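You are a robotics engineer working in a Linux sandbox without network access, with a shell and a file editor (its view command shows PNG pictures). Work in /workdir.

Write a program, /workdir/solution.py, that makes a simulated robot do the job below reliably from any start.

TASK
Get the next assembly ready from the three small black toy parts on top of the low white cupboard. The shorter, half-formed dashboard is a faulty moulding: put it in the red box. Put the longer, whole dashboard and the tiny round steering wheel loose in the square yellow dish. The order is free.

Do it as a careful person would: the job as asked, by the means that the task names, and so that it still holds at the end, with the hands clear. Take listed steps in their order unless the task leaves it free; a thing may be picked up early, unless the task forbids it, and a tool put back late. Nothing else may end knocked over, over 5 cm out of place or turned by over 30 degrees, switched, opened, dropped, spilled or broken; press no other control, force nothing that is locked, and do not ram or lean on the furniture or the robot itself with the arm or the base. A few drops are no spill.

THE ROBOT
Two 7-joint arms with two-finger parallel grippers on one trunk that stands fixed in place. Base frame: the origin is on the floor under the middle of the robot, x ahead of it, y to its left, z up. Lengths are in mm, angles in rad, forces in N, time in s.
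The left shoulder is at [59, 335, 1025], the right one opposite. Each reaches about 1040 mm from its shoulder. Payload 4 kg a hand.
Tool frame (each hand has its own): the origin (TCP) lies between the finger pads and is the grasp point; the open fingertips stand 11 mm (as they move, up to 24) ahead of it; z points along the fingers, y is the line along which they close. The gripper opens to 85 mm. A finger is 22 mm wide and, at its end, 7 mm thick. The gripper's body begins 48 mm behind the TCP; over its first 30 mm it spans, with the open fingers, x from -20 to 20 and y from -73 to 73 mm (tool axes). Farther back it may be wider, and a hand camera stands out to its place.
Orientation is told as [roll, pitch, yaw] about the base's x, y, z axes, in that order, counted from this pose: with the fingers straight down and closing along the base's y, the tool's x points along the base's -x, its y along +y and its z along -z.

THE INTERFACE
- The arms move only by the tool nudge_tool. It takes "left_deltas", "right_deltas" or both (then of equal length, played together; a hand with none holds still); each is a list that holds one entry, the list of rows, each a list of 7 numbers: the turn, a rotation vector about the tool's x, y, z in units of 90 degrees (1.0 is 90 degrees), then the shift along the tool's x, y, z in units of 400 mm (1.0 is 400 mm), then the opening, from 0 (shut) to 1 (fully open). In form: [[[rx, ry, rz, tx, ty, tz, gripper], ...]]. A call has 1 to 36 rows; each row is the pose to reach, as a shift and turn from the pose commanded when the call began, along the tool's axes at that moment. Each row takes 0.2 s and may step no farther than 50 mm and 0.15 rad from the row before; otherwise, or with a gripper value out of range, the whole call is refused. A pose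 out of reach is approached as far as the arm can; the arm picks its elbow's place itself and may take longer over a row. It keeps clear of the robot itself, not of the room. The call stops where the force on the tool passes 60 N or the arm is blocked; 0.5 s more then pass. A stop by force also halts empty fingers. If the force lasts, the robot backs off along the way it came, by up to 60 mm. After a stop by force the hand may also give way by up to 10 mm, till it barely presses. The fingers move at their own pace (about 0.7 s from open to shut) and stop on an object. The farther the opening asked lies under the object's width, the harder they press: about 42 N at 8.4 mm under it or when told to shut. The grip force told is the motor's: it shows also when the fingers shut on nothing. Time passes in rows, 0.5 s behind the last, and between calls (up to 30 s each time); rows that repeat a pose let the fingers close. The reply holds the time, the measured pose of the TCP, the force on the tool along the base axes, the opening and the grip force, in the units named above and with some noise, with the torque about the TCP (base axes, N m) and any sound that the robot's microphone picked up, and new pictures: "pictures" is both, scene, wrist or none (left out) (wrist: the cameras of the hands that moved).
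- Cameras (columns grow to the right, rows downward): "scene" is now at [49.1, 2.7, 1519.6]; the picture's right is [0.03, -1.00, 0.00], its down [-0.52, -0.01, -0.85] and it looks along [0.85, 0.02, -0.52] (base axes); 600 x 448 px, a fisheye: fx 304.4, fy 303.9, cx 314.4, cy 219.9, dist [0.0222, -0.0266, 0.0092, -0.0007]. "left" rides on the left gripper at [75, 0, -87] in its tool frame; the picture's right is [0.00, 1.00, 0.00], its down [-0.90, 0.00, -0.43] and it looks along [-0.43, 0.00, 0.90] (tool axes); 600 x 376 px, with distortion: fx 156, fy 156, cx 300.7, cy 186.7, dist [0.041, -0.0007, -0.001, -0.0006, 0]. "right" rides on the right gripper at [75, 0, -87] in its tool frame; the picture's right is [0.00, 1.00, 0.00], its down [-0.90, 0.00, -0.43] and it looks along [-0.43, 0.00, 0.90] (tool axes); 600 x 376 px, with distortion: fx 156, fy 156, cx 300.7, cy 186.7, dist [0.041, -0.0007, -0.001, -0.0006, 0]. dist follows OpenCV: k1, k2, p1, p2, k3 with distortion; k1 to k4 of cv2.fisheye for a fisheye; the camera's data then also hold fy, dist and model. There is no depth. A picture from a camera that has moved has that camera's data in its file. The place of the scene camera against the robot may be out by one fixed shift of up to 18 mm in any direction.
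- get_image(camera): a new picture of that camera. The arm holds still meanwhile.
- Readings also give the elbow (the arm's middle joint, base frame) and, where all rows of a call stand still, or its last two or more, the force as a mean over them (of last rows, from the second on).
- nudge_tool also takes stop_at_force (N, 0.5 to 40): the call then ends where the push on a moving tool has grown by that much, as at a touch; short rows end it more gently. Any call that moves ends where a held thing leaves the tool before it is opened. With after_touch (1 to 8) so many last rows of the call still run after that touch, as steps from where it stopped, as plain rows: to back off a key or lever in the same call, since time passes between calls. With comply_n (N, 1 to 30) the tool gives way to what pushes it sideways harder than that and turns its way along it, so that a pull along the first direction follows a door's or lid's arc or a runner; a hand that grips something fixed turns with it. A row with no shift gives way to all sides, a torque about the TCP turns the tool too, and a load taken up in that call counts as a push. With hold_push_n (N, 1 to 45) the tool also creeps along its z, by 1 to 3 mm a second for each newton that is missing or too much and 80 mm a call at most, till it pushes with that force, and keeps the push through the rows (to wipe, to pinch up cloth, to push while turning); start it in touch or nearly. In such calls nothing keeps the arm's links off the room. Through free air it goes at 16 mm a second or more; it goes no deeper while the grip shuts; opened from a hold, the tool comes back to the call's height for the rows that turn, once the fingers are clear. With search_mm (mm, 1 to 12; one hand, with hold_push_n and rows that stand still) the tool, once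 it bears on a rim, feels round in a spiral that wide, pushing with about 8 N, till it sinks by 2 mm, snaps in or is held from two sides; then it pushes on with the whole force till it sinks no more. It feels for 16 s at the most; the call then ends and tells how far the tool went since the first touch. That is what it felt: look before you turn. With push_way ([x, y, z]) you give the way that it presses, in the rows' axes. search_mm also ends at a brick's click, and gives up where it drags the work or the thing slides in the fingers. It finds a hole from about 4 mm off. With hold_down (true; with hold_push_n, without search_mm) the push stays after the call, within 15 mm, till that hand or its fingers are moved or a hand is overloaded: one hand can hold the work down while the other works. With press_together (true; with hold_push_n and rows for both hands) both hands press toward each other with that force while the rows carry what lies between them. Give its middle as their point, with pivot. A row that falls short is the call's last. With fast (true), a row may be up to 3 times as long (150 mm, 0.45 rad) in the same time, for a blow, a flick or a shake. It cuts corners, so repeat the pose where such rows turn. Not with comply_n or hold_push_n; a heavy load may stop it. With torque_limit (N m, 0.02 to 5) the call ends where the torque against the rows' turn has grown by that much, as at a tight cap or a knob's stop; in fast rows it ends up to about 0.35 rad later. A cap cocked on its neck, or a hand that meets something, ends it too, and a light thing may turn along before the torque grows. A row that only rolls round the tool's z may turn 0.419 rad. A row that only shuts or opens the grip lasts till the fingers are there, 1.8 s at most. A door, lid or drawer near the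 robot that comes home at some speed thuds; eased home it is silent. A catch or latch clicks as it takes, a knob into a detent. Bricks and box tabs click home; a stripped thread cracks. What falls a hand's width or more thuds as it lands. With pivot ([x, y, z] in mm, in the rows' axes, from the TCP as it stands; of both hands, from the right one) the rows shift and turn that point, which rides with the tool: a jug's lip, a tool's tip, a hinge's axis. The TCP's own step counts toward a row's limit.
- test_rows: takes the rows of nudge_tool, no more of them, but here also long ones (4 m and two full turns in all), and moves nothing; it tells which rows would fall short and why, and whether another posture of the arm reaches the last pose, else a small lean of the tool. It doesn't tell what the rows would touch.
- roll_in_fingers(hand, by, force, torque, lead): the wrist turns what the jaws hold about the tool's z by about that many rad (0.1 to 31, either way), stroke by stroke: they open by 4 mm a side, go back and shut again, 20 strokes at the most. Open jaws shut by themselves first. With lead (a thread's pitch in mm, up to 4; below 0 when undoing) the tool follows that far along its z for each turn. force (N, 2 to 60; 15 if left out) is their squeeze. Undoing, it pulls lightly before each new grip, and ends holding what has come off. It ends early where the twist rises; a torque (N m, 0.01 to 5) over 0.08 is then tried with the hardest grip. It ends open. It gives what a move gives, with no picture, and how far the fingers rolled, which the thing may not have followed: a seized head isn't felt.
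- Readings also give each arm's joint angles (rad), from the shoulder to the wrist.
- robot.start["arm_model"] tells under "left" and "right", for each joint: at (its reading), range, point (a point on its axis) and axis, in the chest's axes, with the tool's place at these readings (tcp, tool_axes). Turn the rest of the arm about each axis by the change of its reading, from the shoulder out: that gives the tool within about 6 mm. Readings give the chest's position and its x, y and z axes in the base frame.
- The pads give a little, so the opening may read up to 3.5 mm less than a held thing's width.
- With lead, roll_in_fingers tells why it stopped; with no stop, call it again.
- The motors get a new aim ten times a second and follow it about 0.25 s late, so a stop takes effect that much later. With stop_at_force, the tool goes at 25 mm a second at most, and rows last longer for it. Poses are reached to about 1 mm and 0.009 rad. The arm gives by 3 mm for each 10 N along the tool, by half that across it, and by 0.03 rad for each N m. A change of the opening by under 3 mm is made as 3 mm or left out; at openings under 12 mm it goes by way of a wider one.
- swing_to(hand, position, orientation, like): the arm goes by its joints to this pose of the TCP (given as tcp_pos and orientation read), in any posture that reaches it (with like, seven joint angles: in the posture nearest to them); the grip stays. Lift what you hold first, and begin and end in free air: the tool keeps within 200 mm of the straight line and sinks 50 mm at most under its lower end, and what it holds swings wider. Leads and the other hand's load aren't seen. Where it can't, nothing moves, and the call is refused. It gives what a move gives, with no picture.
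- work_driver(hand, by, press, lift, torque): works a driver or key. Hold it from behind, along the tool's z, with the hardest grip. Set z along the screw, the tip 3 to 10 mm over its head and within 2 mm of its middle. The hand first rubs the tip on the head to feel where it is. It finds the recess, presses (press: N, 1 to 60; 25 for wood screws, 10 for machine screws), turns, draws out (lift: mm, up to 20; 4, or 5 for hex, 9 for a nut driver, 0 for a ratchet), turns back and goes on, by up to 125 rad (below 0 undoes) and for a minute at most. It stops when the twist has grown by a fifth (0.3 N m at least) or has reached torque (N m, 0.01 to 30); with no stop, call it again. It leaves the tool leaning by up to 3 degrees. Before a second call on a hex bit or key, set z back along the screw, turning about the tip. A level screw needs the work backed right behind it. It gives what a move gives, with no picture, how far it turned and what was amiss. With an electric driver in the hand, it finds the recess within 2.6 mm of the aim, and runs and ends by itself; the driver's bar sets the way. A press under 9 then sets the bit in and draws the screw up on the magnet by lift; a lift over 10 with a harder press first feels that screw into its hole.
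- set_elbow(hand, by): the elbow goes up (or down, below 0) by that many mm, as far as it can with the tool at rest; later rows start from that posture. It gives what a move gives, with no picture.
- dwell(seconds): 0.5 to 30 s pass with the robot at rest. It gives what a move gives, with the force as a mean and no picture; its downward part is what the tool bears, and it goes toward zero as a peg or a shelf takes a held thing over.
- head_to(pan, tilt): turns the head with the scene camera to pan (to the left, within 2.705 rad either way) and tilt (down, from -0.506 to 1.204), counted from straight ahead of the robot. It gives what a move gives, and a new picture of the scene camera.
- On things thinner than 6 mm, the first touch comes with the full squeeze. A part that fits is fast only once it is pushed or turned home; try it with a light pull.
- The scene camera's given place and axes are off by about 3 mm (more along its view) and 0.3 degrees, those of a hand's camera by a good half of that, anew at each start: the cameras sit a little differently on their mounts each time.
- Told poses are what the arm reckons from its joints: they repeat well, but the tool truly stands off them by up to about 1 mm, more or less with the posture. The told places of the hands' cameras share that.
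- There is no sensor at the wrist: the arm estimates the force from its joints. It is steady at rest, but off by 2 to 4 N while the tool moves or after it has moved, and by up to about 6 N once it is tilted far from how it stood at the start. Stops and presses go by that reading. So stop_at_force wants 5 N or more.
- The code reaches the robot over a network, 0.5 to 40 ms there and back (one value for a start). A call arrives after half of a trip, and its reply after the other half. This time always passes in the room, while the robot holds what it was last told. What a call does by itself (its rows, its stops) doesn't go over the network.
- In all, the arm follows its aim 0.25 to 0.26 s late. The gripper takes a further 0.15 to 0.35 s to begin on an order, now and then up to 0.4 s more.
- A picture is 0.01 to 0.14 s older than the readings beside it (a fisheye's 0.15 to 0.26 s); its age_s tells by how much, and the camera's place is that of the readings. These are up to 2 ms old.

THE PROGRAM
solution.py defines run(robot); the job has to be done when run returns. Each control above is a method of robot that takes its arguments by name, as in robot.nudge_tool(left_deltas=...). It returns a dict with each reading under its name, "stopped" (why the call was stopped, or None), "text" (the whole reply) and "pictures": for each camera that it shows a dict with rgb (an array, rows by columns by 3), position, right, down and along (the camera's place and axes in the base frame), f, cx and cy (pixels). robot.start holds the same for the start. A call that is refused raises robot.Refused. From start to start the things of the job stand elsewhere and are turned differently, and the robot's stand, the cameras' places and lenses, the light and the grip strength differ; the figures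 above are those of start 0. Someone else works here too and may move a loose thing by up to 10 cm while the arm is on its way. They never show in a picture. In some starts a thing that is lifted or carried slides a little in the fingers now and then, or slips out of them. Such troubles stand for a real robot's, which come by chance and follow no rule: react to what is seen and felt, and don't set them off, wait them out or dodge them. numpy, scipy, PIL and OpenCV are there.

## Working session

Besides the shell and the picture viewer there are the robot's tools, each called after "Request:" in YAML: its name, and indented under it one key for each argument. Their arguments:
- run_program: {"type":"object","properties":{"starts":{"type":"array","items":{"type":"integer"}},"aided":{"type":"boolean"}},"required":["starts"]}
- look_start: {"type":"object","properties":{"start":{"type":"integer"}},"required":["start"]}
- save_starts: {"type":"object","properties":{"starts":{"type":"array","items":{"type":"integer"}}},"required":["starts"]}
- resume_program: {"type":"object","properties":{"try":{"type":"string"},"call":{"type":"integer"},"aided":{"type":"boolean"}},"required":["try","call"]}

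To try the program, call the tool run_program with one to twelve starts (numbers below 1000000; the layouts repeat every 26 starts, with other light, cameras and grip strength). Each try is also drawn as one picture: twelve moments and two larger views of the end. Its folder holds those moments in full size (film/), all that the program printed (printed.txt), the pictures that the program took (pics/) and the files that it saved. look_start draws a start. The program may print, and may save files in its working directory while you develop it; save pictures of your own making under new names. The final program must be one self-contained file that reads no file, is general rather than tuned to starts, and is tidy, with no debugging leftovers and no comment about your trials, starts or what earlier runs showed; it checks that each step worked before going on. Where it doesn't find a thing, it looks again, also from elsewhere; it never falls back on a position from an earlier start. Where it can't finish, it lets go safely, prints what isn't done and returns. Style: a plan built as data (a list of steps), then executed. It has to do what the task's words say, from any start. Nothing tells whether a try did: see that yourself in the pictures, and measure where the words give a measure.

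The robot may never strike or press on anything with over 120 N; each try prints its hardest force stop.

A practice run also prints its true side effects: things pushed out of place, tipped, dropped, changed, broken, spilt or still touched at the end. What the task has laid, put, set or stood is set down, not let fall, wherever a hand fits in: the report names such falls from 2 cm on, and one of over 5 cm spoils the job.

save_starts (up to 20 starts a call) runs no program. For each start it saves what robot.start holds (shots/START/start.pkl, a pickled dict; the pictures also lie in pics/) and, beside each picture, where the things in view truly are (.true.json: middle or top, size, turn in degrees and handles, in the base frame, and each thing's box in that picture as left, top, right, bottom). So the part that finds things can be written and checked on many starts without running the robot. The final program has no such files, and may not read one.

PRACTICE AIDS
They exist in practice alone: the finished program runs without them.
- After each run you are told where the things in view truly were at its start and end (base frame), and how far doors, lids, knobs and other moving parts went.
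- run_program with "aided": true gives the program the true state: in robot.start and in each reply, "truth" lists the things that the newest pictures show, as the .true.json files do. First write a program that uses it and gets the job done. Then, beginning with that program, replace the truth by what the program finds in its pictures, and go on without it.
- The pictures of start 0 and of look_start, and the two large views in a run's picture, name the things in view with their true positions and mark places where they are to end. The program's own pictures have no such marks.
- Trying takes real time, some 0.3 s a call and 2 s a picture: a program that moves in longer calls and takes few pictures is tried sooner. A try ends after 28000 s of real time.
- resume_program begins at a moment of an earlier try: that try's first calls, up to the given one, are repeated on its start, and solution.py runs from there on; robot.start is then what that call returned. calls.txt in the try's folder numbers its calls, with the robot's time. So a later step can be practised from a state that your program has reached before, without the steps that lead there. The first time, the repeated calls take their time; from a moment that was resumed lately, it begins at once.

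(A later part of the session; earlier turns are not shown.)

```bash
            arm, pose = options[index]
            sight = np.linspace(target, to_base(pose, CAMERA_IN_TOOL[None])[0], 15)
            hidden = any(block.distance(sight, world.top).min() < 0 for block in world.clutter)
            return crowding(world.gap(to_base(pose, arm.body()))) + 10 * hidden

        _, best = cheapest(costs + self.distrust(np.array([pose for _, pose in options])), surcharge)
        if best is None:
            raise Setback("a place to look at is out of reach")
        return options[best]

    def release(self, arm, load, target, aside):
        """The cost and the pose for setting a load down in a tray or on a free spot.

        With aside, it goes toward a corner, to leave room for the next part.
        """
        world = self.world
        inside, floor = world.tray_at(target.centre), world.floor_at(target.centre)
        opened_hand = hand_points(round(min(load.width + RELEASE_GAP, FULL_OPENING)))
        body = np.vstack([load.points, hand_points(round(load.width))[:len(opened_hand) // 8],
                          opened_hand])
        facing = arm.heading_to(target.centre)
        spins = facing + np.arange(-120, 121, 7.5) + (target.yaw - facing) % 7.5
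        turns = np.array([frame(spin) for spin in spins])
        into_tray = frame(target.yaw).T @ turns
        shifts = np.array(list(itertools.product((-1, -0.5, 0, 0.5, 1), repeat=2)))
        poses, costs = [], []
        for change, roll in itertools.product(range(-24, 25, 8), range(-20, 21, 10)):
            lean = load.lean + change
            if not -8 <= lean <= 55:
                continue
            points = to_base(make_pose(np.zeros(3), 0, lean, roll), body)
            underside = points[:len(load.points) // 2]
            for drop in (0, 5, 10):
                z = floor + 1.0 + drop - points[:, 2].min()
                fall = z + underside[:, 2].mean() - floor
                if fall > 16:
                    continue
                low = points[points[:, 2] + z < world.top + max(target.height, 10) + 4, :2]
                spread = into_tray @ hull(np.vstack([low, underside[:, :2]])).T
                middle = (spread.max(axis=2) + spread.min(axis=2)) / 2
                slack = target.half - WALL - np.ptp(spread, axis=2) / 2
                for k in np.flatnonzero(slack.min(axis=1) >= LEAST_GAP):
                    offsets = shifts * np.maximum(slack[k] - EASY_GAP + 2, 0)
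                    places = target.centre + (offsets - middle[k]) @ frame(target.yaw).T
                    poses.append(np.column_stack([
                        places, np.tile([z, spins[k], *(turns[k] @ [lean, roll])], (len(places), 1))]))
                    off_centre = np.linalg.norm(offsets, axis=1) / 12
                    costs.append((fall / 5) ** 2 + (change / 16) ** 2 + (roll / 12) ** 2
                                 + crowding(slack[k].min()) + (3 - off_centre if aside else off_centre))
        if not poses:
            return math.inf, None
        poses, costs = np.vstack(poses), np.concatenate(costs)
        poses, unique = np.unique(poses, axis=0, return_index=True)
        costs = (costs[unique] + self.distrust(poses)
                 + np.maximum(arm.strain(poses), arm.strain(lifted(poses, CARRY_HEIGHT))))
        cost, best = cheapest(costs, lambda index: crowding(
            world.gap(to_base(poses[index], body), ignore=(load.part, inside))))
        return cost, None if best is None else poses[best]

    def grip(self, arms, part, target, aside):
        """An arm, a grasp and its pose, such that the part can then be set down in the target."""
        world, sighting = self.world, self.world.things[part]
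        inside, floor = world.tray_at(sighting.centre), world.floor_at(sighting.centre)
        options, costs = [], []
        for arm, grasp, lean in itertools.product(arms, grasps_for(sighting), range(0, 49, 8)):
            facing = arm.heading_to(grasp.place)
            pose = grasp_pose(grasp, facing + (grasp.heading + 90 - facing + 180) % 360 - 180, lean, floor)
            options.append((arm, grasp, pose))
            costs.append(grasp.cost + (lean / 25) ** 2
                         + max(arm.strain(pose), arm.strain(lifted(pose, CARRY_HEIGHT))))
        releases = {}

        def surcharge(index):
            arm, grasp, pose = options[index]
            points = np.vstack([to_base(pose, hand_points(round(opening)))
                                for opening in (grasp.opening, grasp.width)])
            cost = crowding(world.gap(points, ignore=(part,), inside=inside))
            if math.isinf(cost):
                return cost
            load = Load.gripped(sighting, floor, pose, grasp.width)
            kind = (arm, round(load.lean), part is WHEEL or round((grasp.heading - sighting.back) / 90))
            if kind not in releases:
                releases[kind] = self.release(arm, load, target, aside)[0]
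            return cost + releases[kind]

        cost, best = cheapest(costs + self.distrust(np.array([pose for _, _, pose in options])), surcharge)
        return cost, None if best is None else options[best]

    def route(self, arm, goal):
        """The corners of a clear way to the goal. A load stays low and over the top."""
        world, start, body = self.world, arm.pose, arm.body()
        ignore = () if arm.load is None else (arm.load.part,)
        routes = [[goal]]
        for rise in (0, 40, 100, 170):
            height = min(start[2], goal[2]) + rise
            first, last = (lifted(pose, max(height - pose[2], 0)) for pose in (start, goal))
            for dx, dy in itertools.product((0, -70, -150, 70), (0, -90, 90)):
                routes.append([first, (first + last) / 2 + [dx, dy, 0, 0, 0, 0], last, goal])
        routes = [[b for a, b in zip([start] + corners, corners) if b is corners[-1] or np.any(a != b)]
                  for corners in routes]
        costs = []
        for corners in routes:
            legs = np.linalg.norm(np.diff([start] + corners, axis=0)[:, :3], axis=1)
            climb = max(corner[2] for corner in corners) - max(start[2], goal[2])
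            costs.append(legs.sum() / 100 + 0.1 * len(legs) + max(climb, 0) / 10 * bool(ignore))
        ends = min(world.gap(to_base(pose, body), ignore) for pose in (start, goal))

        def surcharge(index):
            corners = routes[index]
            poses = np.vstack([between(a, b, 15, 8) for a, b in zip([start] + corners, corners)])
            if np.isinf(arm.strain(poses[min(4, len(poses) - 1):])).any():
                return math.inf
            if ignore and world.outline.beyond(poses[:, :2]).max() > -10:
                return math.inf
            return crowding(world.gap(to_base(poses, body), ignore) + max(EASY_GAP - ends, 0))

        _, best = cheapest(np.array(costs), surcharge)
        if best is None:
            raise Setback("no clear way for the hand")
        return routes[best]
E
python3 - <<'E'
s=open('/workdir/src/c_world.py').read()
old=s[s.index('    def gap('):s.index('    def spots(')]
new='''    def gap(self, points, ignore=(), inside=None):
        """The least distance from the points to anything; from roughly known things, half of it."""
        gaps = [block.distance(points, self.top).min() / 2 for block in self.clutter + self.fences]
        for thing, finding in self.things.items():
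            if thing in ignore:
                continue
            if thing in TRAYS:
                gaps.append(finding.distance(points, self.top, within=thing is inside).min())
            else:
                block = Block.around(finding.cells, thing.height)
                gaps.append(block.distance(points, self.floor_at(block.centre)).min())
        return min(gaps, default=math.inf)

'''
open('/workdir/src/c_world.py','w').write(s.replace(old,new))
E
cat > src/f_job.py <<'E'


# ------------------------------------------------------------------ doing the job

HEAD_LOOKS = [(-0.1, 0.75), (0.15, 0.65), (-0.35, 0.65)]
SURVEY = {"left": [(-110, 220), (30, 170), (-60, 40)],      # places from the top's middle
          "right": [(-60, 110), (30, -50), (-110, -50)]}
SURVEY_DISTANCE = 320.0
LOOK_DISTANCE = 205.0
LOOK_OPENING = 20.0


class Job:
    def __init__(self, robot):
        self.robot = robot
        self.arms = [Arm(robot, "left"), Arm(robot, "right")]
        self.arm = None   # the one that is away from its rest

    # -- moving

    def travel(self, arm, goal, opening=None):
        """Take an arm to a pose by a clear way, with the other arm at rest."""
        if self.arm not in (None, arm):
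            self.rest()
        self.arm = arm
        for corner in self.planner.route(arm, goal):
            self.reach(corner, opening)

    def reach(self, goal, opening=None):
        """Go straight to a pose through free air, and check the arrival and the load."""
        arm = self.arm
        for _ in range(2):
            unhindered = arm.move(goal, opening, step=40.0 if arm.load is None else 25.0, settle=2)
            self.check_load()
            if arm.is_at(goal):
                return
            if not unhindered:
                break
        self.planner.failures.append(goal)
        raise Setback("the hand did not get where it was sent")

    def check_load(self):
        arm = self.arm
        if arm.load is not None and not arm.holds():
            part, arm.load = arm.load.part, None
            self.world.last_place[part] = to_base(arm.pose, np.array([[0, 0, 20.0]]))[0, :2]
            raise Setback(f"the {part.name} slipped out of the fingers")

    def lower(self, goal):
        """Go down gently; tell how far above the goal something stopped the hand."""
        self.arm.move(goal, step=5.0, stop_at_force=TOUCH_FORCE)
        return self.arm.pose[2] - goal[2]

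    def rise(self):
        self.reach(hover_over(self.arm.pose, self.arm.body(), self.world.top))

    def rest(self):
        if self.arm is not None:
            self.travel(self.arm, self.arm.rest)
            self.arm = None

    # -- looking

    def observe(self):
        arm = self.arm
        return self.world.take_in(self.world.view_of(arm.picture(arm.snapshot(), arm.pose)))

    def look_at(self, place):
        arm, pose = self.planner.viewpoint(self.arms, place, LOOK_DISTANCE, self.arm)
        self.travel(arm, pose, LOOK_OPENING)
        return self.observe()

    def locate(self, thing):
        """See a thing from close by: first where it last was, then all over the top."""
        world = self.world
        last = world.last_place.get(thing, world.outline.centre)
        places = [world.things[tray].centre for tray in TRAYS if tray in world.things]
        places = sorted(places + world.spots(150, 70), key=lambda place: np.linalg.norm(place - last))
        for place in [last, last] + places:
            try:
                shown = self.look_at(place)
                if thing in shown and np.linalg.norm(world.things[thing].centre - place) > 50:
                    shown = self.look_at(world.things[thing].centre)
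            except Setback:
                continue
            if thing in shown:
                return
            self.planner.failures.append(self.arm.pose)
        raise Setback(f"the {thing.name} is nowhere to be seen")

    def survey(self):
        """Find the cupboard, map its top with both hands and feel for its height."""
        for arm in self.arms:
            arm.move(make_pose(arm.rest[:3], -90 * arm.side))
            arm.move(arm.rest)
        for pan, tilt in HEAD_LOOKS:
            reply = self.robot.head_to(pan=pan, tilt=tilt)
            outline = find_cupboard(Picture(reply["pictures"]["scene"]), CUPBOARD_HEIGHT)
            if outline is not None:
                break
        else:
            raise Setback("the cupboard is nowhere to be seen")
        self.world = World(outline)
        self.planner = Planner(self.world)
        views = []
        for arm in self.arms:
            shots = []
            for offset in SURVEY[arm.hand]:
                self.travel(*self.planner.viewpoint([arm], outline.centre + offset, SURVEY_DISTANCE))
                shots.append((arm.snapshot(), arm.pose))
            arm.mount_error = find_mount_error([Picture(data) for data, _ in shots], arm.pose, arm.width)
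            views += [self.world.view_of(arm.picture(data, pose)) for data, pose in shots]
        self.world.lay_out(views)
        for view in views:
            self.world.take_in(view)
        self.feel_top()

    def feel_top(self):
        """Touch a bare spot with the fingertips till two touches agree on its height."""
        world, arm = self.world, self.arm
        fingers = hand_points(round(LOOK_OPENING))
        poses = [make_pose([*place, world.top + 70], arm.heading_to(place), 15)
                 for place in world.free_spots()]
        _, best = cheapest(
            np.array([arm.strain(pose) + np.linalg.norm(pose[:2] - arm.pose[:2]) / 200 for pose in poses]),
            lambda index: crowding(world.gap(to_base(lifted(poses[index], -50), fingers)) / 2))
        if best is None:
            return
        self.travel(arm, poses[best], LOOK_OPENING)
        heights = []
        for _ in range(4):
            height = to_base(arm.pose, fingers)[:, 2].min()
            if self.lower(lifted(arm.pose, world.top - 12 - height)) > 3:
                heights.append(to_base(arm.pose, fingers)[:, 2].min())
            self.reach(lifted(arm.pose, 8))
            if len(heights) > 1 and abs(heights[-1] - heights[-2]) < 1:
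                world.top = np.mean(heights[-2:])
                break
        self.rise()

    # -- handling

    def room_needed(self, step):
        return any(other.tray is step.tray and other is not step and not self.world.is_done(other)
                   and other.part.longest > step.part.longest for other in PLAN)

    def pick(self, step):
        """Take the part, after a last look from over the very pose that takes it."""
        world, part = self.world, step.part
        looked_from = None
        for _ in range(5):
            _, choice = self.planner.grip(self.arms, part, world.things[step.tray], self.room_needed(step))
            if choice is None:
                raise Setback(f"no room to take the {part.name} to the {step.tray.name}")
            arm, grasp, pose = choice
            hover = hover_over(pose, hand_points(round(grasp.opening)), world.top)
            if looked_from is not None and arm is self.arm and np.linalg.norm(hover[:2] - looked_from[:2]) < 15:
                break
            looked_from = hover
            peek = hover.copy()
            peek[:2] -= 20 * unit(pose[3]) + CARRY_HEIGHT * np.radians(pose[4:])
            self.travel(arm, peek, grasp.opening)
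            if part not in self.observe():
                self.planner.failures.append(pose)
                raise Setback(f"the {part.name} is not where it was")
        else:
            raise Setback(f"the {part.name} keeps moving")
        self.travel(arm, hover, grasp.opening)
        sighting = world.things[part]
        if self.lower(pose) > 2.5:
            self.planner.failures.append(pose)
            raise Setback(f"the fingers met something over the {part.name}")
        arm.set_jaws(0.0)
        if not HELD_WIDTH < arm.width < grasp.opening - 3:
            self.planner.failures.append(pose)
            raise Setback(f"the fingers missed the {part.name}")
        arm.load = Load.gripped(sighting, world.floor_at(sighting.centre), arm.pose, arm.width)
        del world.things[part]
        self.rise()

    def place(self, step):
        """Carry the load over the tray, see that the tray is still there, and set it down."""
        world, arm = self.world, self.arm
        looked_from, back_off = None, 0
        for _ in range(8):
            _, pose = self.planner.release(arm, arm.load, world.things[step.tray], self.room_needed(step))
            if pose is None:
                break
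            hover = hover_over(pose, arm.body(), world.top)
            if looked_from is not None and np.linalg.norm(hover[:2] - looked_from[:2]) < 25:
                self.travel(arm, hover)
                if self.set_down(pose):
                    return
                looked_from = None
                continue
            peek = hover.copy()
            peek[:2] -= back_off * unit(pose[3])
            self.travel(arm, peek)
            if step.tray in self.observe():
                looked_from = hover
            else:
                back_off += 30
        raise Setback(f"the {step.part.name} could not be set into the {step.tray.name}")

    def set_down(self, pose):
        """Lower the load and let go, unless it lands on something well above the floor."""
        arm = self.arm
        short = self.lower(pose)
        self.check_load()
        if short > 8:
            self.planner.failures.append(pose)
            self.rise()
            return False
        self.world.last_place[arm.load.part] = to_base(arm.pose, arm.load.points)[:, :2].mean(axis=0)
        arm.set_jaws(min(arm.width + RELEASE_GAP, FULL_OPENING))
        arm.load = None
        self.rise()
        return True

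    def free_hand(self):
        """After a setback: lift the hand clear, and put anything it holds on a bare spot."""
        arm, world = self.arm, self.world
        if arm is None:
            return
        if arm.load is None and arm.opening == 0:
            arm.set_jaws(min(arm.width + RELEASE_GAP, FULL_OPENING))
        self.rise()
        if arm.load is None:
            return
        for place in sorted(world.free_spots(), key=lambda spot: np.linalg.norm(spot - arm.pose[:2])):
            _, pose = self.planner.release(arm, arm.load, Block(place, 0.0, np.full(2, 60.0), 0.0), False)
            if pose is not None:
                self.travel(arm, hover_over(pose, arm.body(), world.top))
                if self.set_down(pose):
                    return

    def carry_out(self, step):
        """Work at a step until the part is seen lying in its tray."""
        for tries_left in reversed(range(TRIES_PER_ROUND + 1)):
            try:
                self.locate(step.part)
                if self.world.is_done(step) or not tries_left:
                    return
                if step.tray not in self.world.things:
                    self.locate(step.tray)
                self.pick(step)
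                self.place(step)
            except Setback as setback:
                print(f"{step.part.name}: {setback}")
                self.free_hand()

    def work(self):
        self.survey()
        for _ in range(ROUNDS):
            for step in PLAN:
                if not self.world.is_done(step):
                    self.carry_out(step)
            for tray in TRAYS:
                self.locate(tray)
            if all(self.world.is_done(step) for step in PLAN):
                break
        self.rest()


def run(robot):
    job = Job(robot)
    try:
        job.work()
    except Setback as setback:
        print(f"Stopped: {setback}")
    for step in PLAN:
        if not job.world.is_done(step):
            print(f"Not done: the {step.part.name} is not in the {step.tray.name}.")
E
cat > src/z_dev.py <<'E'


import pickle as _pk, time as _tm
_NAMES={WHEEL:'toy steering wheel',HALF:'half-moulded toy dashboard',WHOLE:'bare toy dashboard',BOX:'red reject box',DISH:'yellow weighing dish'}
_log=open('log.txt','w'); _T={}; _n=[0]; _st={'elb':[1e9,1e9],'F':0}
def _L(*a): print(*a,file=_log,flush=True)
_r=lambda v:np.round(v).astype(int).tolist()
class _Proxy:
    def __init__(s,r): s.r=r; s.start=r.start; s.Refused=r.Refused
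    def __getattr__(s,n):
        def f(**k):
            o=getattr(s.r,n)(**k); s.last=o
            for t in o.get('truth',[]): _T[t['name']]=t
            _st['elb']=[min(_st['elb'][0],o['right_elbow'][1]),min(_st['elb'][1],o['right_elbow'][2],o['left_elbow'][2])] if 'right_elbow' in o else _st['elb']
            if n=='head_to': _pk.dump(o,open('scene.pkl','wb'))
            return o
        return f
def _wrap(cls,name,after):
    g=getattr(cls,name)
    def f(s,*a,**k):
        t=_tm.process_time(); r=g(s,*a,**k); after(s,r,a,k,_tm.process_time()-t); return r
    setattr(cls,name,f)
def _mv(s,r,a,k,t):
    o=s.robot.last
    _L('  mv',s.hand[0],_r(a[0]),'err',np.round(s.pose-a[0],1)[:3].tolist(),round(turn_between(s.pose,a[0]),1),'w',s.width,'F',_r(o[s.hand+'_ft_force']),'q6',o[s.hand+'_joint angles'][5],'el',_r(o[s.hand+'_elbow']),(o['stopped'] or '')[:90])
_wrap(Arm,'move',_mv)
def _snap(s,r,a,k,t):
    _pk.dump(dict(data=r,pose=s.pose,hand=s.hand,width=s.width,load=None if s.load is None else s.load.points,mount=s.mount_error,truth=s.robot.last.get('truth',[])),open(f'obs{_n[0]:02d}.pkl','wb')); _n[0]+=1
_wrap(Arm,'snapshot',_snap)
def _ti(s,r,a,k,t):
    l=f'see {_n[0]-1}'
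    for th in r:
        f=s.things[th]; tr=_T.get(_NAMES[th])
        l+=f" | {th.name[:4]} {_r(f.centre)} "+(f"{f.yaw:.0f}" if th in TRAYS else f"{f.back}")+(f" e{np.round(f.centre-tr['centre'][:2],1).tolist()}" if tr else '')
    _L(l)
_wrap(World,'take_in',_ti)
_wrap(Planner,'grip',lambda s,r,a,k,t:_L('grip',a[1].name,round(float(r[0]),1),r[1] and (r[1][0].hand,round(r[1][1].opening),round(r[1][1].width),_r(r[1][2])),f'{t:.1f}s'))
_wrap(Job,'set_down',lambda s,r,a,k,t:_L('set_down',r))
_wrap(Job,'feel_top',lambda s,r,a,k,t:_L('top',s.world.top,'mount',[x.mount_error.round(1).tolist() for x in s.arms]))
_run=run
def run(robot):
    p=_Proxy(robot); _run(p); print('clock',p.last['clock'],'pics',_n[0],'elbow',_r(_st['elb']))
E
cat > build.sh <<'E'
#!/bin/bash
cd /workdir
cat src/a_base.py src/b_vision.py src/c_world.py src/d_arm.py src/e_plan.py src/f_job.py > core.py
if [ "$1" = final ]; then cp core.py solution.py; else cat core.py src/z_dev.py $1 > solution.py; fi
E
chmod +x build.sh; ./build.sh
cat > t_plan.py <<'E'
import json,pickle,time,sys
from core import *
NAMES={WHEEL:'toy steering wheel',HALF:'half-moulded toy dashboard',WHOLE:'bare toy dashboard',BOX:'red reject box',DISH:'yellow weighing dish'}
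class R: pass
def shape(part):
    X,Y=np.meshgrid(np.arange(-30,31.),np.arange(-30,31.),indexing='ij')  # X: back, Y: along
    if part is WHEEL: m=X**2+Y**2<=36
    else:
        m=((X<=13)&(X>=13-17*np.sqrt(np.clip(1-(Y/30)**2,0,1)))&(abs(Y)<=27))|((abs(Y)<=4)&(X>=-14)&(X<=14))
        if part is HALF: m&=Y>-8; Y=Y-9
    return np.column_stack([X[m],Y[m]])
def sight(part,c,back):
    cells=shape(part)@frame(back or 0).T+c
    return Sighting(part,cells.mean(0),cells,back)
def layout(s):
    T={}
    for c in ['scene','left','right']:
        for t in json.load(open(f'shots/{s}/pics/000_{c}.true.json'))['things']: T.setdefault(t['name'],t)
    w0=np.array(T[NAMES[WHOLE]]['centre'][:2],float); c=w0+[93,3]
    w=World(Block(c,0.,np.array([210.,400]),0))
    w.clutter=[Block(c+[45,-275],-3.,np.array([165.,125]),130),Block(c+[110,280],-80.,np.array([95.,45]),76)]
    w.fences=[Block(c+[0,e*575],90.,np.array([100.,210]),1000.) for e in (-1,1)]
    for t in TRAYS: w.things[t]=Block(np.array(T[NAMES[t]]['centre'][:2],float),T[NAMES[t]]['yaw'],np.array([t.length,t.width])/2,t.height)
    w.things[WHOLE]=sight(WHOLE,w0,0); w.things[HALF]=sight(HALF,w0+[95,90],90)
    return w
rb=R(); rb.start=pickle.load(open('shots/0/start.pkl','rb'))
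def simulate(w,verbose=True):
    arms=[Arm(rb,'left'),Arm(rb,'right')]; P=Planner(w); line=''; ok=True
    for step in PLAN:
        t0=time.time(); aside=step.part is WHEEL
        cost,ch=P.grip(arms,step.part,w.things[step.tray],aside)
        if ch is None: line+=f' | {step.part.name[:4]} NONE'; ok=False; continue
        arm,g,pose=ch; s=w.things.pop(step.part)
        arm.load=Load.gripped(s,800,pose,g.width); arm.width=g.width
        c2,rp=P.release(arm,arm.load,w.things[step.tray],aside)
        if rp is None: line+=' NOREL'; ok=False; continue
        arm.pose=hover_over(pose,arm.body(),800)
        try: n=len(P.route(arm,hover_over(rp,arm.body(),800)))
        except Setback: n='NOROUTE'; ok=False
        pts=to_base(rp,arm.load.points); u=pts[:len(pts)//2]
        w.things[step.part]=Sighting(step.part,u[:,:2].mean(0),u[:,:2],0); lr=frame(rp[3]).T@rp[4:]
        line+=f" | {step.part.name[:4]} {arm.hand[0]} w{g.width:.0f} s{pose[3]:.0f} l{arm.load.lean:.0f}>s{rp[3]:.0f} l{lr[0]:.0f} r{lr[1]:.0f} f{u[:,2].mean()-802:.0f} c{cost:.0f}/{c2:.0f} n{n} {time.time()-t0:.1f}s"
        arm.load=None
    return ok,line
if __name__=='__main__':
    rng=np.random.default_rng(0)
    for s in range(26):
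        w=layout(s)
        while True:
            p=w.outline.centre+rng.uniform([-170,-150],[50,330])
            if w.gap(at_height([p],800))>25: break
        w.things[WHEEL]=sight(WHEEL,p,None)
        print(s,(p).round(),simulate(w)[1],flush=True)
E
python3 t_plan.py
```

```text
0 [700. -81.]  | stee r w11 s15 l8>s34 l8 r0 f1 c1/1 n1 2.7s | whol r w52 s0 l8>s4 l0 r0 f2 c2/2 n1 0.8s | half r w4 s0 l16>s-28 l24 r-0 f4 c4/2 n1 3.1s
1 [ 771. -126.]  | stee l w11 s-30 l32>s34 l32 r-0 f1 c3/2 n1 2.8s | whol l w52 s0 l16>s-56 l32 r0 f6 c8/7 n1 5.5s | half r w4 s0 l32>s22 l32 r0 f1 c4/0 n1 1.2s
2 [626. -57.]  | stee l w11 s-60 l8>s-3 l8 r0 f1 c1/1 n1 3.1s | whol r w52 s0 l16>s27 l24 r0 f3 c3/2 n1 2.0s | half r w4 s-0 l24>s24 l32 r-0 f4 c4/1 n1 2.1s
3 [ 566. -150.]  | stee l w11 s-0 l8>s-7 l8 r0 f1 c1/1 n1 2.8s | whol l w26 s-90 l8>s46 l8 r0 f1 c4/2 n1 4.4s | half r w4 s0 l32>s24 l32 r0 f1 c4/0 n1 2.4s
4 [708.  51.]  | stee l w11 s-30 l8>s33 l8 r-0 f1 c1/1 n1 2.2s | whol l w26 s-90 l16>s-5 l16 r-0 f1 c5/3 n1 6.6s | half r w4 s-0 l32>s8 l40 r10 f3 c7/4 n1 3.8s
5 [ 695. -126.]  | stee r w11 s15 l0>s-4 l0 r0 f1 c1/1 n1 2.5s | whol r w52 s0 l8>s-34 l0 r0 f2 c2/2 n1 0.8s | half r w4 s-0 l16>s52 l32 r-10 f8 c8/6 n1 5.1s
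6 [761.   2.]  | stee l w11 s-30 l16>s18 l16 r0 f1 c2/1 n1 2.0s | whol r w52 s0 l32>s78 l32 r-10 f5 c7/5 n1 5.7s | half r w4 s0 l32>s16 l40 r-0 f4 c6/3 n1 2.0s
7 [761. -73.]  | stee r w11 s15 l24>s45 l32 r-0 f2 c2/1 n1 2.3s | whol l w26 s-80 l24>s-8 l24 r0 f1 c5/1 n1 5.0s | half r w4 s-0 l40>s38 l48 r-0 f4 c8/4 n1 2.5s
8 [667. 217.]  | stee l w11 s-15 l0>s-31 l0 r0 f1 c1/1 n1 2.1s | whol l w52 s0 l8>s-61 l0 r0 f2 c2/2 n1 1.2s | half r w4 s0 l16>s22 l16 r-0 f1 c2/0 n1 0.9s
9 [ 865. -138.]  | stee r w11 s15 l32>s58 l32 r-0 f1 c3/2 n1 1.5s | whol r w26 s90 l24>s65 l32 r-10 f4 c7/3 n1 4.1s | half r w4 s0 l40>s0 l48 r0 f9 c9/5 n1 1.1s
10 [ 736. -106.]  | stee l w11 s-30 l24>s-28 l24 r0 f1 c2/1 n1 2.6s | whol r w52 s0 l16>s62 l32 r-0 f6 c5/5 n1 4.8s | half r w4 s-0 l24>s-10 l24 r0 f1 c3/0 n1 0.6s
11 [741. -98.]  | stee r w11 s15 l16>s47 l24 r0 f2 c2/2 n1 2.5s | whol r w52 s0 l16>s47 l32 r0 f6 c5/4 n1 4.4s | half r w4 s-0 l24>s2 l32 r0 f4 c4/1 n1 1.3s
12 [746. 217.]  | stee l w11 s-15 l16>s-27 l16 r0 f1 c1/1 n1 1.8s | whol l w52 s0 l32>s33 l40 r-10 f5 c7/5 n1 3.5s | half r w4 s-0 l32>s12 l40 r0 f4 c6/1 n1 1.2s
13 [660.  89.]  | stee l w11 s-15 l0>s7 l0 r0 f1 c1/1 n1 2.7s | whol l w52 s0 l16>s37 l8 r-0 f2 c3/2 n1 1.3s | half r w4 s0 l24>s16 l24 r0 f1 c3/0 n1 1.0s
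14 [ 733. -145.]  | stee r w11 s15 l8>s68 l8 r0 f1 c1/1 n1 1.5s | whol l w26 s-90 l16>s16 l16 r-0 f1 c3/1 n1 4.0s | half r w4 s-0 l24>s12 l32 r10 f3 c4/1 n1 2.2s
15 [ 684. -238.]  | stee r w11 s-30 l24>s14 l24 r-0 f1 c3/1 n1 2.9s | whol r w52 s0 l16>s-9 l24 r-0 f3 c4/4 n1 2.8s | half r w4 s0 l24>s10 l24 r-0 f1 c3/1 n1 0.8s
16 [659. 122.]  | stee l w11 s-15 l0>s-43 l0 r0 f1 c1/1 n1 2.3s | whol r w52 s0 l16>s47 l24 r0 f3 c3/3 n1 2.3s | half r w4 s-0 l32>s40 l40 r-0 f4 c4/1 n1 2.7s
17 [580. -31.]  | stee l w11 s-30 l0>s-15 l0 r0 f1 c1/1 n1 2.1s | whol r w52 s0 l24>s45 l24 r-0 f6 c5/4 n1 5.9s | half r w4 s-0 l24>s14 l32 r0 f4 c4/2 n1 2.1s
18 [676. 113.]  | stee l w11 s-15 l0>s18 l0 r0 f1 c1/1 n1 1.7s | whol r w52 s0 l32>s78 l32 r-10 f5 c5/3 n1 4.5s | half r w4 s0 l40>s10 l48 r0 f4 c5/1 n1 1.7s
19 [704. 142.]  | stee l w11 s-15 l16>s22 l16 r0 f1 c2/1 n1 2.9s | whol r w26 s90 l24>s30 l24 r0 f6 c6/2 n1 4.1s | half r w4 s0 l32>s13 l40 r0 f4 c6/3 n1 1.3s
20 [770.  -6.]  | stee l w11 s-30 l24>s-15 l24 r0 f1 c2/1 n1 2.7s | whol l w26 s-90 l40>s8 l40 r0 f6 c10/4 n1 3.9s | half l w4 s-10 l40>s-43 l40 r-0 f1 c6/0 n1 1.2s
21 [796. 168.]  | stee l w11 s-15 l16>s11 l16 r0 f1 c2/1 n1 1.2s | whol r w26 s90 l24>s26 l24 r-0 f6 c6/2 n1 4.0s | half r w4 s0 l40>s16 l48 r-0 f9 c8/4 n1 1.3s
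22 [726. 117.]  | stee l w11 s-15 l8>s3 l8 r-0 f1 c1/1 n1 1.7s | whol r w52 s0 l24>s63 l24 r-0 f6 c4/3 n1 3.8s | half r w4 s-0 l24>s20 l24 r0 f1 c3/0 n1 0.5s
23 [701.  43.]  | stee l w11 s-30 l8>s-12 l8 r0 f1 c1/1 n1 1.4s | whol r w52 s0 l24>s48 l24 r0 f6 c5/4 n1 4.0s | half r w4 s0 l24>s18 l24 r-0 f1 c3/0 n1 0.8s
24 [766. 237.]  | stee l w11 s0 l8>s-8 l8 r-0 f1 c1/1 n1 1.4s | whol l w52 s0 l16>s-8 l24 r-0 f3 c3/2 n1 2.3s | half r w4 s0 l40>s21 l48 r10 f8 c9/4 n1 1.9s
25 [585.  40.]  | stee l w11 s-30 l0>s-6 l0 r0 f1 c1/1 n1 2.0s | whol l w26 s-80 l16>s-36 l16 r-0 f1 c6/2 n1 7.3s | half r w4 s-0 l24>s-34 l24 r0 f1 c3/1 n1 2.1s
```

Request:
run_program:
  starts: [0,12,19]
  aided: true

```text
start 0: the program ran to its end; ended at 132 s after 77 calls; force stops 0; side effects: none; picture: runs/010_start0/film.png
truly, at the start (base frame, mm): half-moulded toy dashboard middle [732.0, 28.0, 807.0], turned 0.0 degrees; red reject box middle [821.0, -145.0, 817.0], turned -163.0 degrees; bare toy dashboard middle [637.0, -63.0, 806.0], turned -89.0 degrees; yellow weighing dish middle [597.0, 79.0, 810.0], turned 124.0 degrees
truly, at the end (base frame, mm): half-moulded toy dashboard middle [814.0, -154.0, 809.0], turned -22.0 degrees; red reject box middle [821.0, -145.0, 817.0], turned -163.0 degrees; bare toy dashboard middle [598.0, 77.0, 808.0], turned -55.0 degrees; yellow weighing dish middle [597.0, 79.0, 810.0], turned 124.0 degrees; toy steering wheel middle [589.0, 55.0, 807.0], turned 6.0 degrees; lot card middle [560.0, 560.0, 761.0], turned -94.0 degrees
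truly, parts that move: right supply cupboard door turns from 0 (shut) to 108 (open) degrees: 0 at the start, 0 to 0 on the way, 0 at the end; left supply cupboard door turns from 0 (shut) to 108 (open) degrees: 0 at the start, 0 to 0 on the way, 0 at the end
clock 131.9 pics 20 elbow [-396, 1191]

start 12: the program ran to its end; ended at 183 s after 103 calls; force stops 0; side effects: none; picture: runs/010_start12/film.png
truly, at the start (base frame, mm): half-moulded toy dashboard middle [832.0, 27.0, 807.0], turned 0.0 degrees; red reject box middle [897.0, -49.0, 817.0], turned -3.0 degrees; bare toy dashboard middle [737.0, -63.0, 806.0], turned -89.0 degrees; yellow weighing dish middle [810.0, 177.0, 810.0], turned -27.0 degrees
truly, at the end (base frame, mm): half-moulded toy dashboard middle [907.0, -57.0, 809.0], turned 13.0 degrees; red reject box middle [897.0, -49.0, 817.0], turned -3.0 degrees; bare toy dashboard middle [808.0, 165.0, 808.0], turned -59.0 degrees; yellow weighing dish middle [810.0, 177.0, 810.0], turned -27.0 degrees; toy steering wheel middle [794.0, 269.0, 805.0], turned -179.0 degrees
truly, parts that move: left supply cupboard door turns from 0 (shut) to 108 (open) degrees: 0 at the start, 0 to 0 on the way, 0 at the end; right supply cupboard door turns from 0 (shut) to 108 (open) degrees: 0 at the start, 0 to 0 on the way, 0 at the end
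steering wheel: no room to take the steering wheel to the yellow dish
steering wheel: no room to take the steering wheel to the yellow dish
steering wheel: no room to take the steering wheel to the yellow dish
steering wheel: no room to take the steering wheel to the yellow dish
steering wheel: no room to take the steering wheel to the yellow dish
steering wheel: no room to take the steering wheel to the yellow dish
steering wheel: no room to take the steering wheel to the yellow dish
steering wheel: no room to take the steering wheel to the yellow dish
Not done: the steering wheel is not in the yellow dish.
clock 182.8 pics 30 elbow [-326, 1167]

start 19: the program ran to its end; ended at 160 s after 99 calls; force stops 0; side effects: none; picture: runs/010_start19/film.png
truly, at the start (base frame, mm): half-moulded toy dashboard middle [832.0, -73.0, 807.0], turned 0.0 degrees; red reject box middle [959.0, -165.0, 817.0], turned -167.0 degrees; bare toy dashboard middle [737.0, -163.0, 806.0], turned -89.0 degrees; yellow weighing dish middle [763.0, 41.0, 810.0], turned 22.0 degrees
truly, at the end (base frame, mm): half-moulded toy dashboard middle [958.0, -177.0, 809.0], turned 12.0 degrees; red reject box middle [959.0, -165.0, 817.0], turned -167.0 degrees; bare toy dashboard middle [773.0, 100.0, 808.0], turned -151.0 degrees; yellow weighing dish middle [777.0, 92.0, 810.0], turned 21.0 degrees; toy steering wheel middle [852.0, 50.0, 805.0], turned 27.0 degrees; lot card middle [660.0, 460.0, 761.0], turned -94.0 degrees
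truly, parts that move: left supply cupboard door turns from 0 (shut) to 108 (open) degrees: 0 at the start, 0 to 0 on the way, 0 at the end; right supply cupboard door turns from 0 (shut) to 108 (open) degrees: 0 at the start, 0 to 0 on the way, 0 at the end
steering wheel: no room to take the steering wheel to the yellow dish
steering wheel: no room to take the steering wheel to the yellow dish
steering wheel: no room to take the steering wheel to the yellow dish
steering wheel: no room to take the steering wheel to the yellow dish
steering wheel: no room to take the steering wheel to the yellow dish
steering wheel: no room to take the steering wheel to the yellow dish
steering wheel: no room to take the steering wheel to the yellow dish
steering wheel: no room to take the steering wheel to the yellow dish
Not done: the steering wheel is not in the yellow dish.
clock 160.4 pics 31 elbow [-465, 1112]
```

```bash
cd /workdir && cat runs/010_start0/log.txt | cut -c1-230 | sed -n '1,200p' | grep -v '^  mv' ; grep -n 'mv' runs/010_start0/log.txt | sed -n '11,32p' | cut -c1-190; for s in 12 19; do grep -v '^  mv' runs/010_start$s/log.txt | cut -c1-260 | head -14; done
```

```text
see 5 | half [734, 33] 90.0 e[1.6, 5.4] | stee [586, -117] None e[2.3, -0.6] | whol [643, -60] 0.0 e[6.3, 3.3] | yell [599, 79] 124 e[1.9, -0.3]
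see 5 | stee [586, -117] None e[2.2, -0.6] | red  [823, -145] 16 e[1.6, 0.1] | yell [599, 79] 124 e[1.9, -0.3] | whol [645, -60] 358.0 e[8.0, 3.2] | half [735, 33] 90.0 e[3.1, 4.6]
see 5 | stee [586, -117] None e[1.9, -1.0] | red  [823, -146] 17 e[2.3, -0.6] | yell [599, 79] 124 e[1.9, -0.3] | whol [643, -61] 0.0 e[5.9, 1.6] | half [735, 33] 90.0 e[3.1, 4.6]
see 5 | half [735, 33] 90.0 e[3.1, 4.6] | red  [823, -146] 17 e[2.3, -0.6] | whol [643, -61] 0.0 e[5.9, 1.6] | yell [599, 80] 124 e[1.8, 0.9]
see 5 | stee [586, -117] None e[1.9, -1.0] | red  [825, -143] 17 e[3.5, 1.6] | yell [599, 80] 124 e[1.8, 0.9] | whol [643, -61] 0.0 e[5.9, 1.6] | half [735, 33] 90.0 e[3.1, 4.6]
see 5 | stee [586, -115] None e[2.4, 0.7] | red  [825, -143] 17 e[3.5, 1.6] | yell [599, 80] 124 e[1.8, 0.9] | whol [643, -61] 0.0 e[5.9, 1.6] | half [735, 33] 90.0 e[3.1, 4.6]
top 800.3475279917964 mount [[1.0, -0.8, 4.2], [1.6, -0.4, -0.8]]
see 6 | stee [586, -116] None e[1.6, 0.5] | whol [643, -60] 0.0 e[5.8, 3.0] | yell [599, 80] 124 e[1.8, 0.9]
grip steering wheel 1.1 ('right', 24, 11, [586, -116, 827, 15, 0, 0]) 2.6s
see 7 | stee [586, -114] None e[2.4, 1.5] | whol [643, -60] 358.0 e[5.9, 3.3] | yell [599, 80] 124 e[1.8, 0.9]
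grip steering wheel 1.1 ('right', 24, 11, [586, -114, 827, 15, 0, 0]) 2.6s
see 8 | half [733, 35] 90.0 e[1.5, 7.1] | whol [643, -60] 358.0 e[5.9, 3.3] | yell [598, 80] 124 e[0.7, 0.9]
set_down True
see 9 | stee [591, 55] None e[1.6, -0.4] | red  [825, -143] 17 e[3.5, 1.6] | yell [598, 80] 124 e[1.5, 1.0] | whol [643, -60] 358.0 e[5.9, 3.3] | half [733, 35] 90.0 e[1.5, 7.1]
see 10 | stee [591, 55] None e[1.6, -0.4] | red  [825, -143] 17 e[3.5, 1.6] | yell [598, 80] 124 e[1.5, 1.0] | whol [643, -60] 358.0 e[6.2, 3.3] | half [734, 33] 94.0 e[1.9, 4.6]
grip whole dashboard 2.0 ('right', 68, 51, [647, -60, 824, -2, 0, 0]) 1.2s
see 11 | half [734, 32] 92.0 e[2.3, 4.4] | stee [591, 55] None e[1.6, -0.4] | whol [647, -60] 358.0 e[9.5, 2.5] | yell [598, 80] 124 e[1.5, 1.0]
grip whole dashboard 2.1 ('right', 69, 52, [650, -61, 823, -2, 0, 0]) 1.0s
see 12 | half [734, 35] 90.0 e[1.8, 6.9] | yell [598, 80] 124 e[0.5, 0.5]
set_down True
see 13 | stee [590, 54] None e[1.3, -0.6] | red  [825, -143] 17 e[3.5, 1.6] | yell [599, 80] 124 e[1.9, 1.4] | whol [602, 83] 30.0 e[4.4, 5.9] | half [734, 35] 90.0 e[1.8, 6.9]
see 14 | half [735, 33] 94.0 e[3.5, 4.6] | red  [825, -143] 17 e[3.5, 1.6] | yell [599, 80] 124 e[1.9, 1.4]
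grip half-formed dashboard 3.5 ('right', 41, 4, [733, 29, 830, 4, 24, 2]) 1.9s
see 15 | half [735, 32] 94.0 e[3.1, 4.4] | red  [825, -143] 17 e[3.5, 1.6]
grip half-formed dashboard 3.5 ('right', 41, 4, [733, 29, 830, 4, 24, 2]) 2.0s
see 16 | red  [822, -143] 16 e[1.1, 1.8]
set_down True
see 17 | half [819, -150] 72.0 e[5.3, 3.6] | red  [822, -144] 197 e[1.3, 1.0]
see 18 | half [819, -150] 70.0 e[5.3, 3.5] | red  [823, -144] 17 e[1.7, 1.3]
see 19 | stee [591, 54] None e[1.7, -0.6] | red  [823, -144] 17 e[1.7, 1.3] | whol [603, 83] 32.0 e[4.5, 5.7] | yell [599, 80] 124 e[1.7, 1.5]
11:  mv r [529, -126, 1017, 24, 14, 6] err [-0.3, -0.0, 0.4] 0.5 w 85.3 F [0, -1, 1] q6 1.065 el [251, -385, 1396] 
18:  mv r [710, -77, 870, 21, 14, 5] err [0.7, -0.2, -0.2] 0.3 w 19.5 F [-2, 0, 1] q6 1.047 el [414, -313, 1252] 
19:  mv r [711, -77, 814, 22, 14, 5] err [0.3, -0.1, 12.3] 0.1 w 19.5 F [0, -3, 0] q6 0.965 el [425, -313, 1233] stopped in row 12 (right hand): the force on the tool changed by as much as w
20:  mv r [711, -77, 834, 21, 14, 5] err [-0.5, 0.3, -0.5] 0.0 w 19.5 F [0, -2, -1] q6 0.977 el [423, -313, 1237] 
21:  mv r [711, -77, 814, 21, 14, 5] err [0.5, -0.3, 12.4] 0.0 w 19.5 F [1, -1, 1] q6 0.963 el [425, -312, 1234] stopped in row 4 (right hand): the force on the tool changed by as much as wa
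22:  mv r [711, -77, 835, 21, 14, 5] err [-0.2, 0.5, -0.9] 0.0 w 19.5 F [-1, -1, -1] q6 0.976 el [423, -312, 1238] 
23:  mv r [711, -77, 872, 21, 14, 5] err [-0.3, -0.1, 0.7] 0.2 w 19.5 F [1, -2, 0] q6 1.047 el [413, -312, 1254] 
25:  mv r [543, -133, 902, 22, 14, 6] err [0.3, -0.1, -0.3] 0.4 w 19.5 F [0, -2, -1] q6 0.782 el [302, -371, 1366] 
28:  mv r [566, -121, 869, 15, 0, 0] err [-0.1, 0.5, 0.6] 0.3 w 23.7 F [-1, -1, -3] q6 1.159 el [376, -338, 1302] 
31:  mv r [586, -114, 869, 15, 0, 0] err [-0.4, 0.2, 0.1] 0.4 w 23.7 F [-2, 0, 0] q6 1.199 el [387, -330, 1290] 
32:  mv r [586, -114, 827, 15, 0, 0] err [0.8, -0.5, -0.5] 0.6 w 23.7 F [-1, -2, 2] q6 1.1 el [399, -328, 1274] 
33:  mv r [587, -115, 826, 15, 0, 0] err [0.0, 0.0, -0.1] 0.0 w 11.2 F [-1, -2, 2] q6 1.1 el [399, -328, 1274] 
34:  mv r [587, -115, 871, 15, 0, 0] err [-0.5, 1.0, 0.4] 0.0 w 11.2 F [0, 0, 0] q6 1.196 el [386, -332, 1291] 
35:  mv r [592, 57, 871, 34, 0, 0] err [0.0, -0.3, -0.9] 0.2 w 11.2 F [0, -2, 0] q6 1.424 el [406, -194, 1221] 
37:  mv r [591, 57, 871, 34, 0, 0] err [-0.3, -0.2, 0.4] 0.3 w 11.2 F [-1, -1, 1] q6 1.426 el [406, -194, 1222] 
38:  mv r [591, 57, 829, 34, 0, 0] err [-0.0, 0.0, -0.6] 0.5 w 11.2 F [-2, 1, 0] q6 1.328 el [415, -196, 1208] 
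39:  mv r [591, 57, 828, 34, 0, 0] err [0.1, -0.1, 0.1] 0.0 w 20.3 F [-2, 1, 1] q6 1.328 el [415, -196, 1208] 
40:  mv r [592, 57, 870, 34, 0, 0] err [0.0, 0.7, 0.3] 0.0 w 20.3 F [-2, -1, 2] q6 1.419 el [407, -196, 1221] 
42:  mv r [554, 28, 902, 36, 12, 9] err [0.2, -0.2, 0.5] 0.7 w 20.3 F [0, 0, 0] q6 0.955 el [357, -278, 1319] 
44:  mv r [601, -79, 902, 25, 14, 6] err [1.0, -0.2, -0.4] 0.5 w 20.3 F [0, 0, 1] q6 0.904 el [352, -341, 1328] 
47:  mv r [627, -60, 862, -2, 0, 0] err [-0.5, 0.4, 0.1] 0.1 w 68.1 F [-2, -2, -2] q6 1.292 el [408, -270, 1254] 
50:  mv r [650, -61, 862, -2, 0, 0] err [-0.3, -0.4, -0.5] 0.3 w 68.1 F [0, -1, 0] q6 1.356 el [418, -263, 1235] 
see 5 | yell [812, 177] 153 e[1.8, -0.5] | red  [900, -49] -4 e[2.7, 0.2] | whol [743, -59] 0.0 e[6.1, 3.9] | stee [792, 218] None e[-2.2, -51.2] | half [834, 34] 90.0 e[2.0, 6.9]
see 5 | yell [812, 176] 153 e[1.8, -0.8] | half [835, 33] 90.0 e[3.1, 6.1] | red  [900, -49] 177 e[2.7, 0.0] | whol [744, -60] 358.0 e[7.0, 3.4]
see 5 | yell [812, 176] 153 e[1.8, -0.8] | half [834, 31] 92.0 e[2.2, 3.5] | red  [897, -49] 177 e[0.0, -0.4] | whol [743, -61] 0.0 e[6.0, 2.0]
see 5 | yell [812, 176] 153 e[1.8, -0.8] | half [834, 32] 90.0 e[2.3, 5.5] | red  [897, -49] 177 e[0.0, -0.4] | whol [743, -61] 0.0 e[6.0, 2.0]
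see 5 | yell [812, 176] 153 e[1.8, -0.8] | half [834, 32] 90.0 e[2.3, 5.5] | red  [901, -49] -2 e[3.9, 0.4] | whol [743, -61] 0.0 e[6.0, 2.0]
see 5 | yell [812, 176] 153 e[1.8, -0.8] | half [834, 32] 90.0 e[2.3, 5.5] | red  [901, -49] -2 e[3.9, 0.4] | whol [743, -61] 0.0 e[5.9, 2.3]
top 800.5853143833733 mount [[1.2, -0.2, 1.6], [3.6, -2.4, -2.4]]
see 6 | yell [812, 176] 153 e[1.8, -0.8] | half [834, 31] 94.0 e[2.2, 3.8] | red  [900, -49] -3 e[3.3, -0.3] | whol [743, -61] 358.0 e[6.4, 2.4]
grip whole dashboard 4.9 ('left', 68, 51, [744, -62, 827, -2, 24, -1]) 1.8s
see 7 | yell [812, 176] 153 e[1.8, -0.8] | half [833, 30] 90.0 e[0.5, 3.4] | red  [899, -50] -3 e[2.2, -0.8] | whol [743, -61] 0.0 e[5.8, 1.7]
grip whole dashboard 5.8 ('left', 69, 52, [744, -62, 826, 0, 24, 0]) 1.9s
see 8 | yell [811, 178] -27 e[1.5, 0.8] | red  [899, -50] -3 e[2.2, -0.8]
set_down True
see 9 | yell [811, 177] 153 e[1.0, -0.1] | red  [899, -50] -3 e[2.2, -0.8] | whol [812, 169] 30.0 e[3.7, 4.0] | stee [796, 268] None e[1.7, -1.1] | half [833, 30] 90.0 e[0.5, 3.4]
see 5 | whol [742, -161] 2.0 e[5.0, 2.1] | half [833, -68] 90.0 e[1.1, 5.3] | stee [718, 53] None e[-134.4, 2.7] | yell [763, 40] 22 e[0.4, -1.3]
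see 5 | whol [744, -162] 0.0 e[6.6, 1.5] | red  [962, -167] 13 e[3.0, -1.9] | half [835, -69] 90.0 e[3.1, 4.3] | yell [765, 39] 22 e[1.8, -1.6]
see 5 | whol [742, -163] 0.0 e[5.2, 0.5] | red  [962, -167] 13 e[3.0, -1.9] | half [835, -69] 90.0 e[3.1, 4.3] | yell [765, 39] 22 e[1.8, -1.6]
see 5 | whol [742, -163] 0.0 e[5.2, 0.5] | red  [963, -165] 12 e[3.9, -0.3] | half [835, -68] 94.0 e[3.4, 4.6] | yell [765, 39] 22 e[1.8, -1.6]
see 5 | whol [742, -163] 0.0 e[5.2, 0.5] | red  [963, -165] 13 e[4.0, 0.0] | half [835, -68] 94.0 e[3.4, 4.6] | yell [765, 39] 22 e[1.8, -1.6]
see 5 | whol [744, -161] 0.0 e[6.7, 1.9] | red  [963, -165] 13 e[4.0, 0.0] | half [835, -68] 94.0 e[3.4, 4.6] | yell [765, 39] 22 e[1.8, -1.6]
top 800.2101668328864 mount [[0.8, -0.8, 3.2], [0.2, 1.2, 0.2]]
see 6 | whol [744, -161] 0.0 e[6.8, 2.1] | half [834, -69] 90.0 e[2.4, 3.9] | yell [780, 93] 22 e[3.2, 1.3]
grip whole dashboard 5.6 ('right', 41, 25, [739, -166, 828, 90, 0, 16]) 2.0s
see 7 | red  [962, -165] 192 e[3.1, 0.0] | half [834, -69] 98.0 e[2.3, 4.0] | whol [744, -160] 358.0 e[7.0, 2.6]
grip whole dashboard 5.5 ('right', 41, 25, [739, -167, 828, 88, 1, 32]) 2.0s
see 8 | red  [962, -165] 192 e[3.1, 0.0] | half [834, -69] 98.0 e[2.3, 4.0] | yell [779, 92] 201 e[2.4, 0.4]
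set_down True
see 9 | whol [779, 97] 298.0 e[6.1, -2.8] | red  [962, -165] 192 e[3.1, 0.0] | half [834, -69] 98.0 e[2.3, 4.0] | yell [779, 93] 21 e[1.9, 0.8]
```

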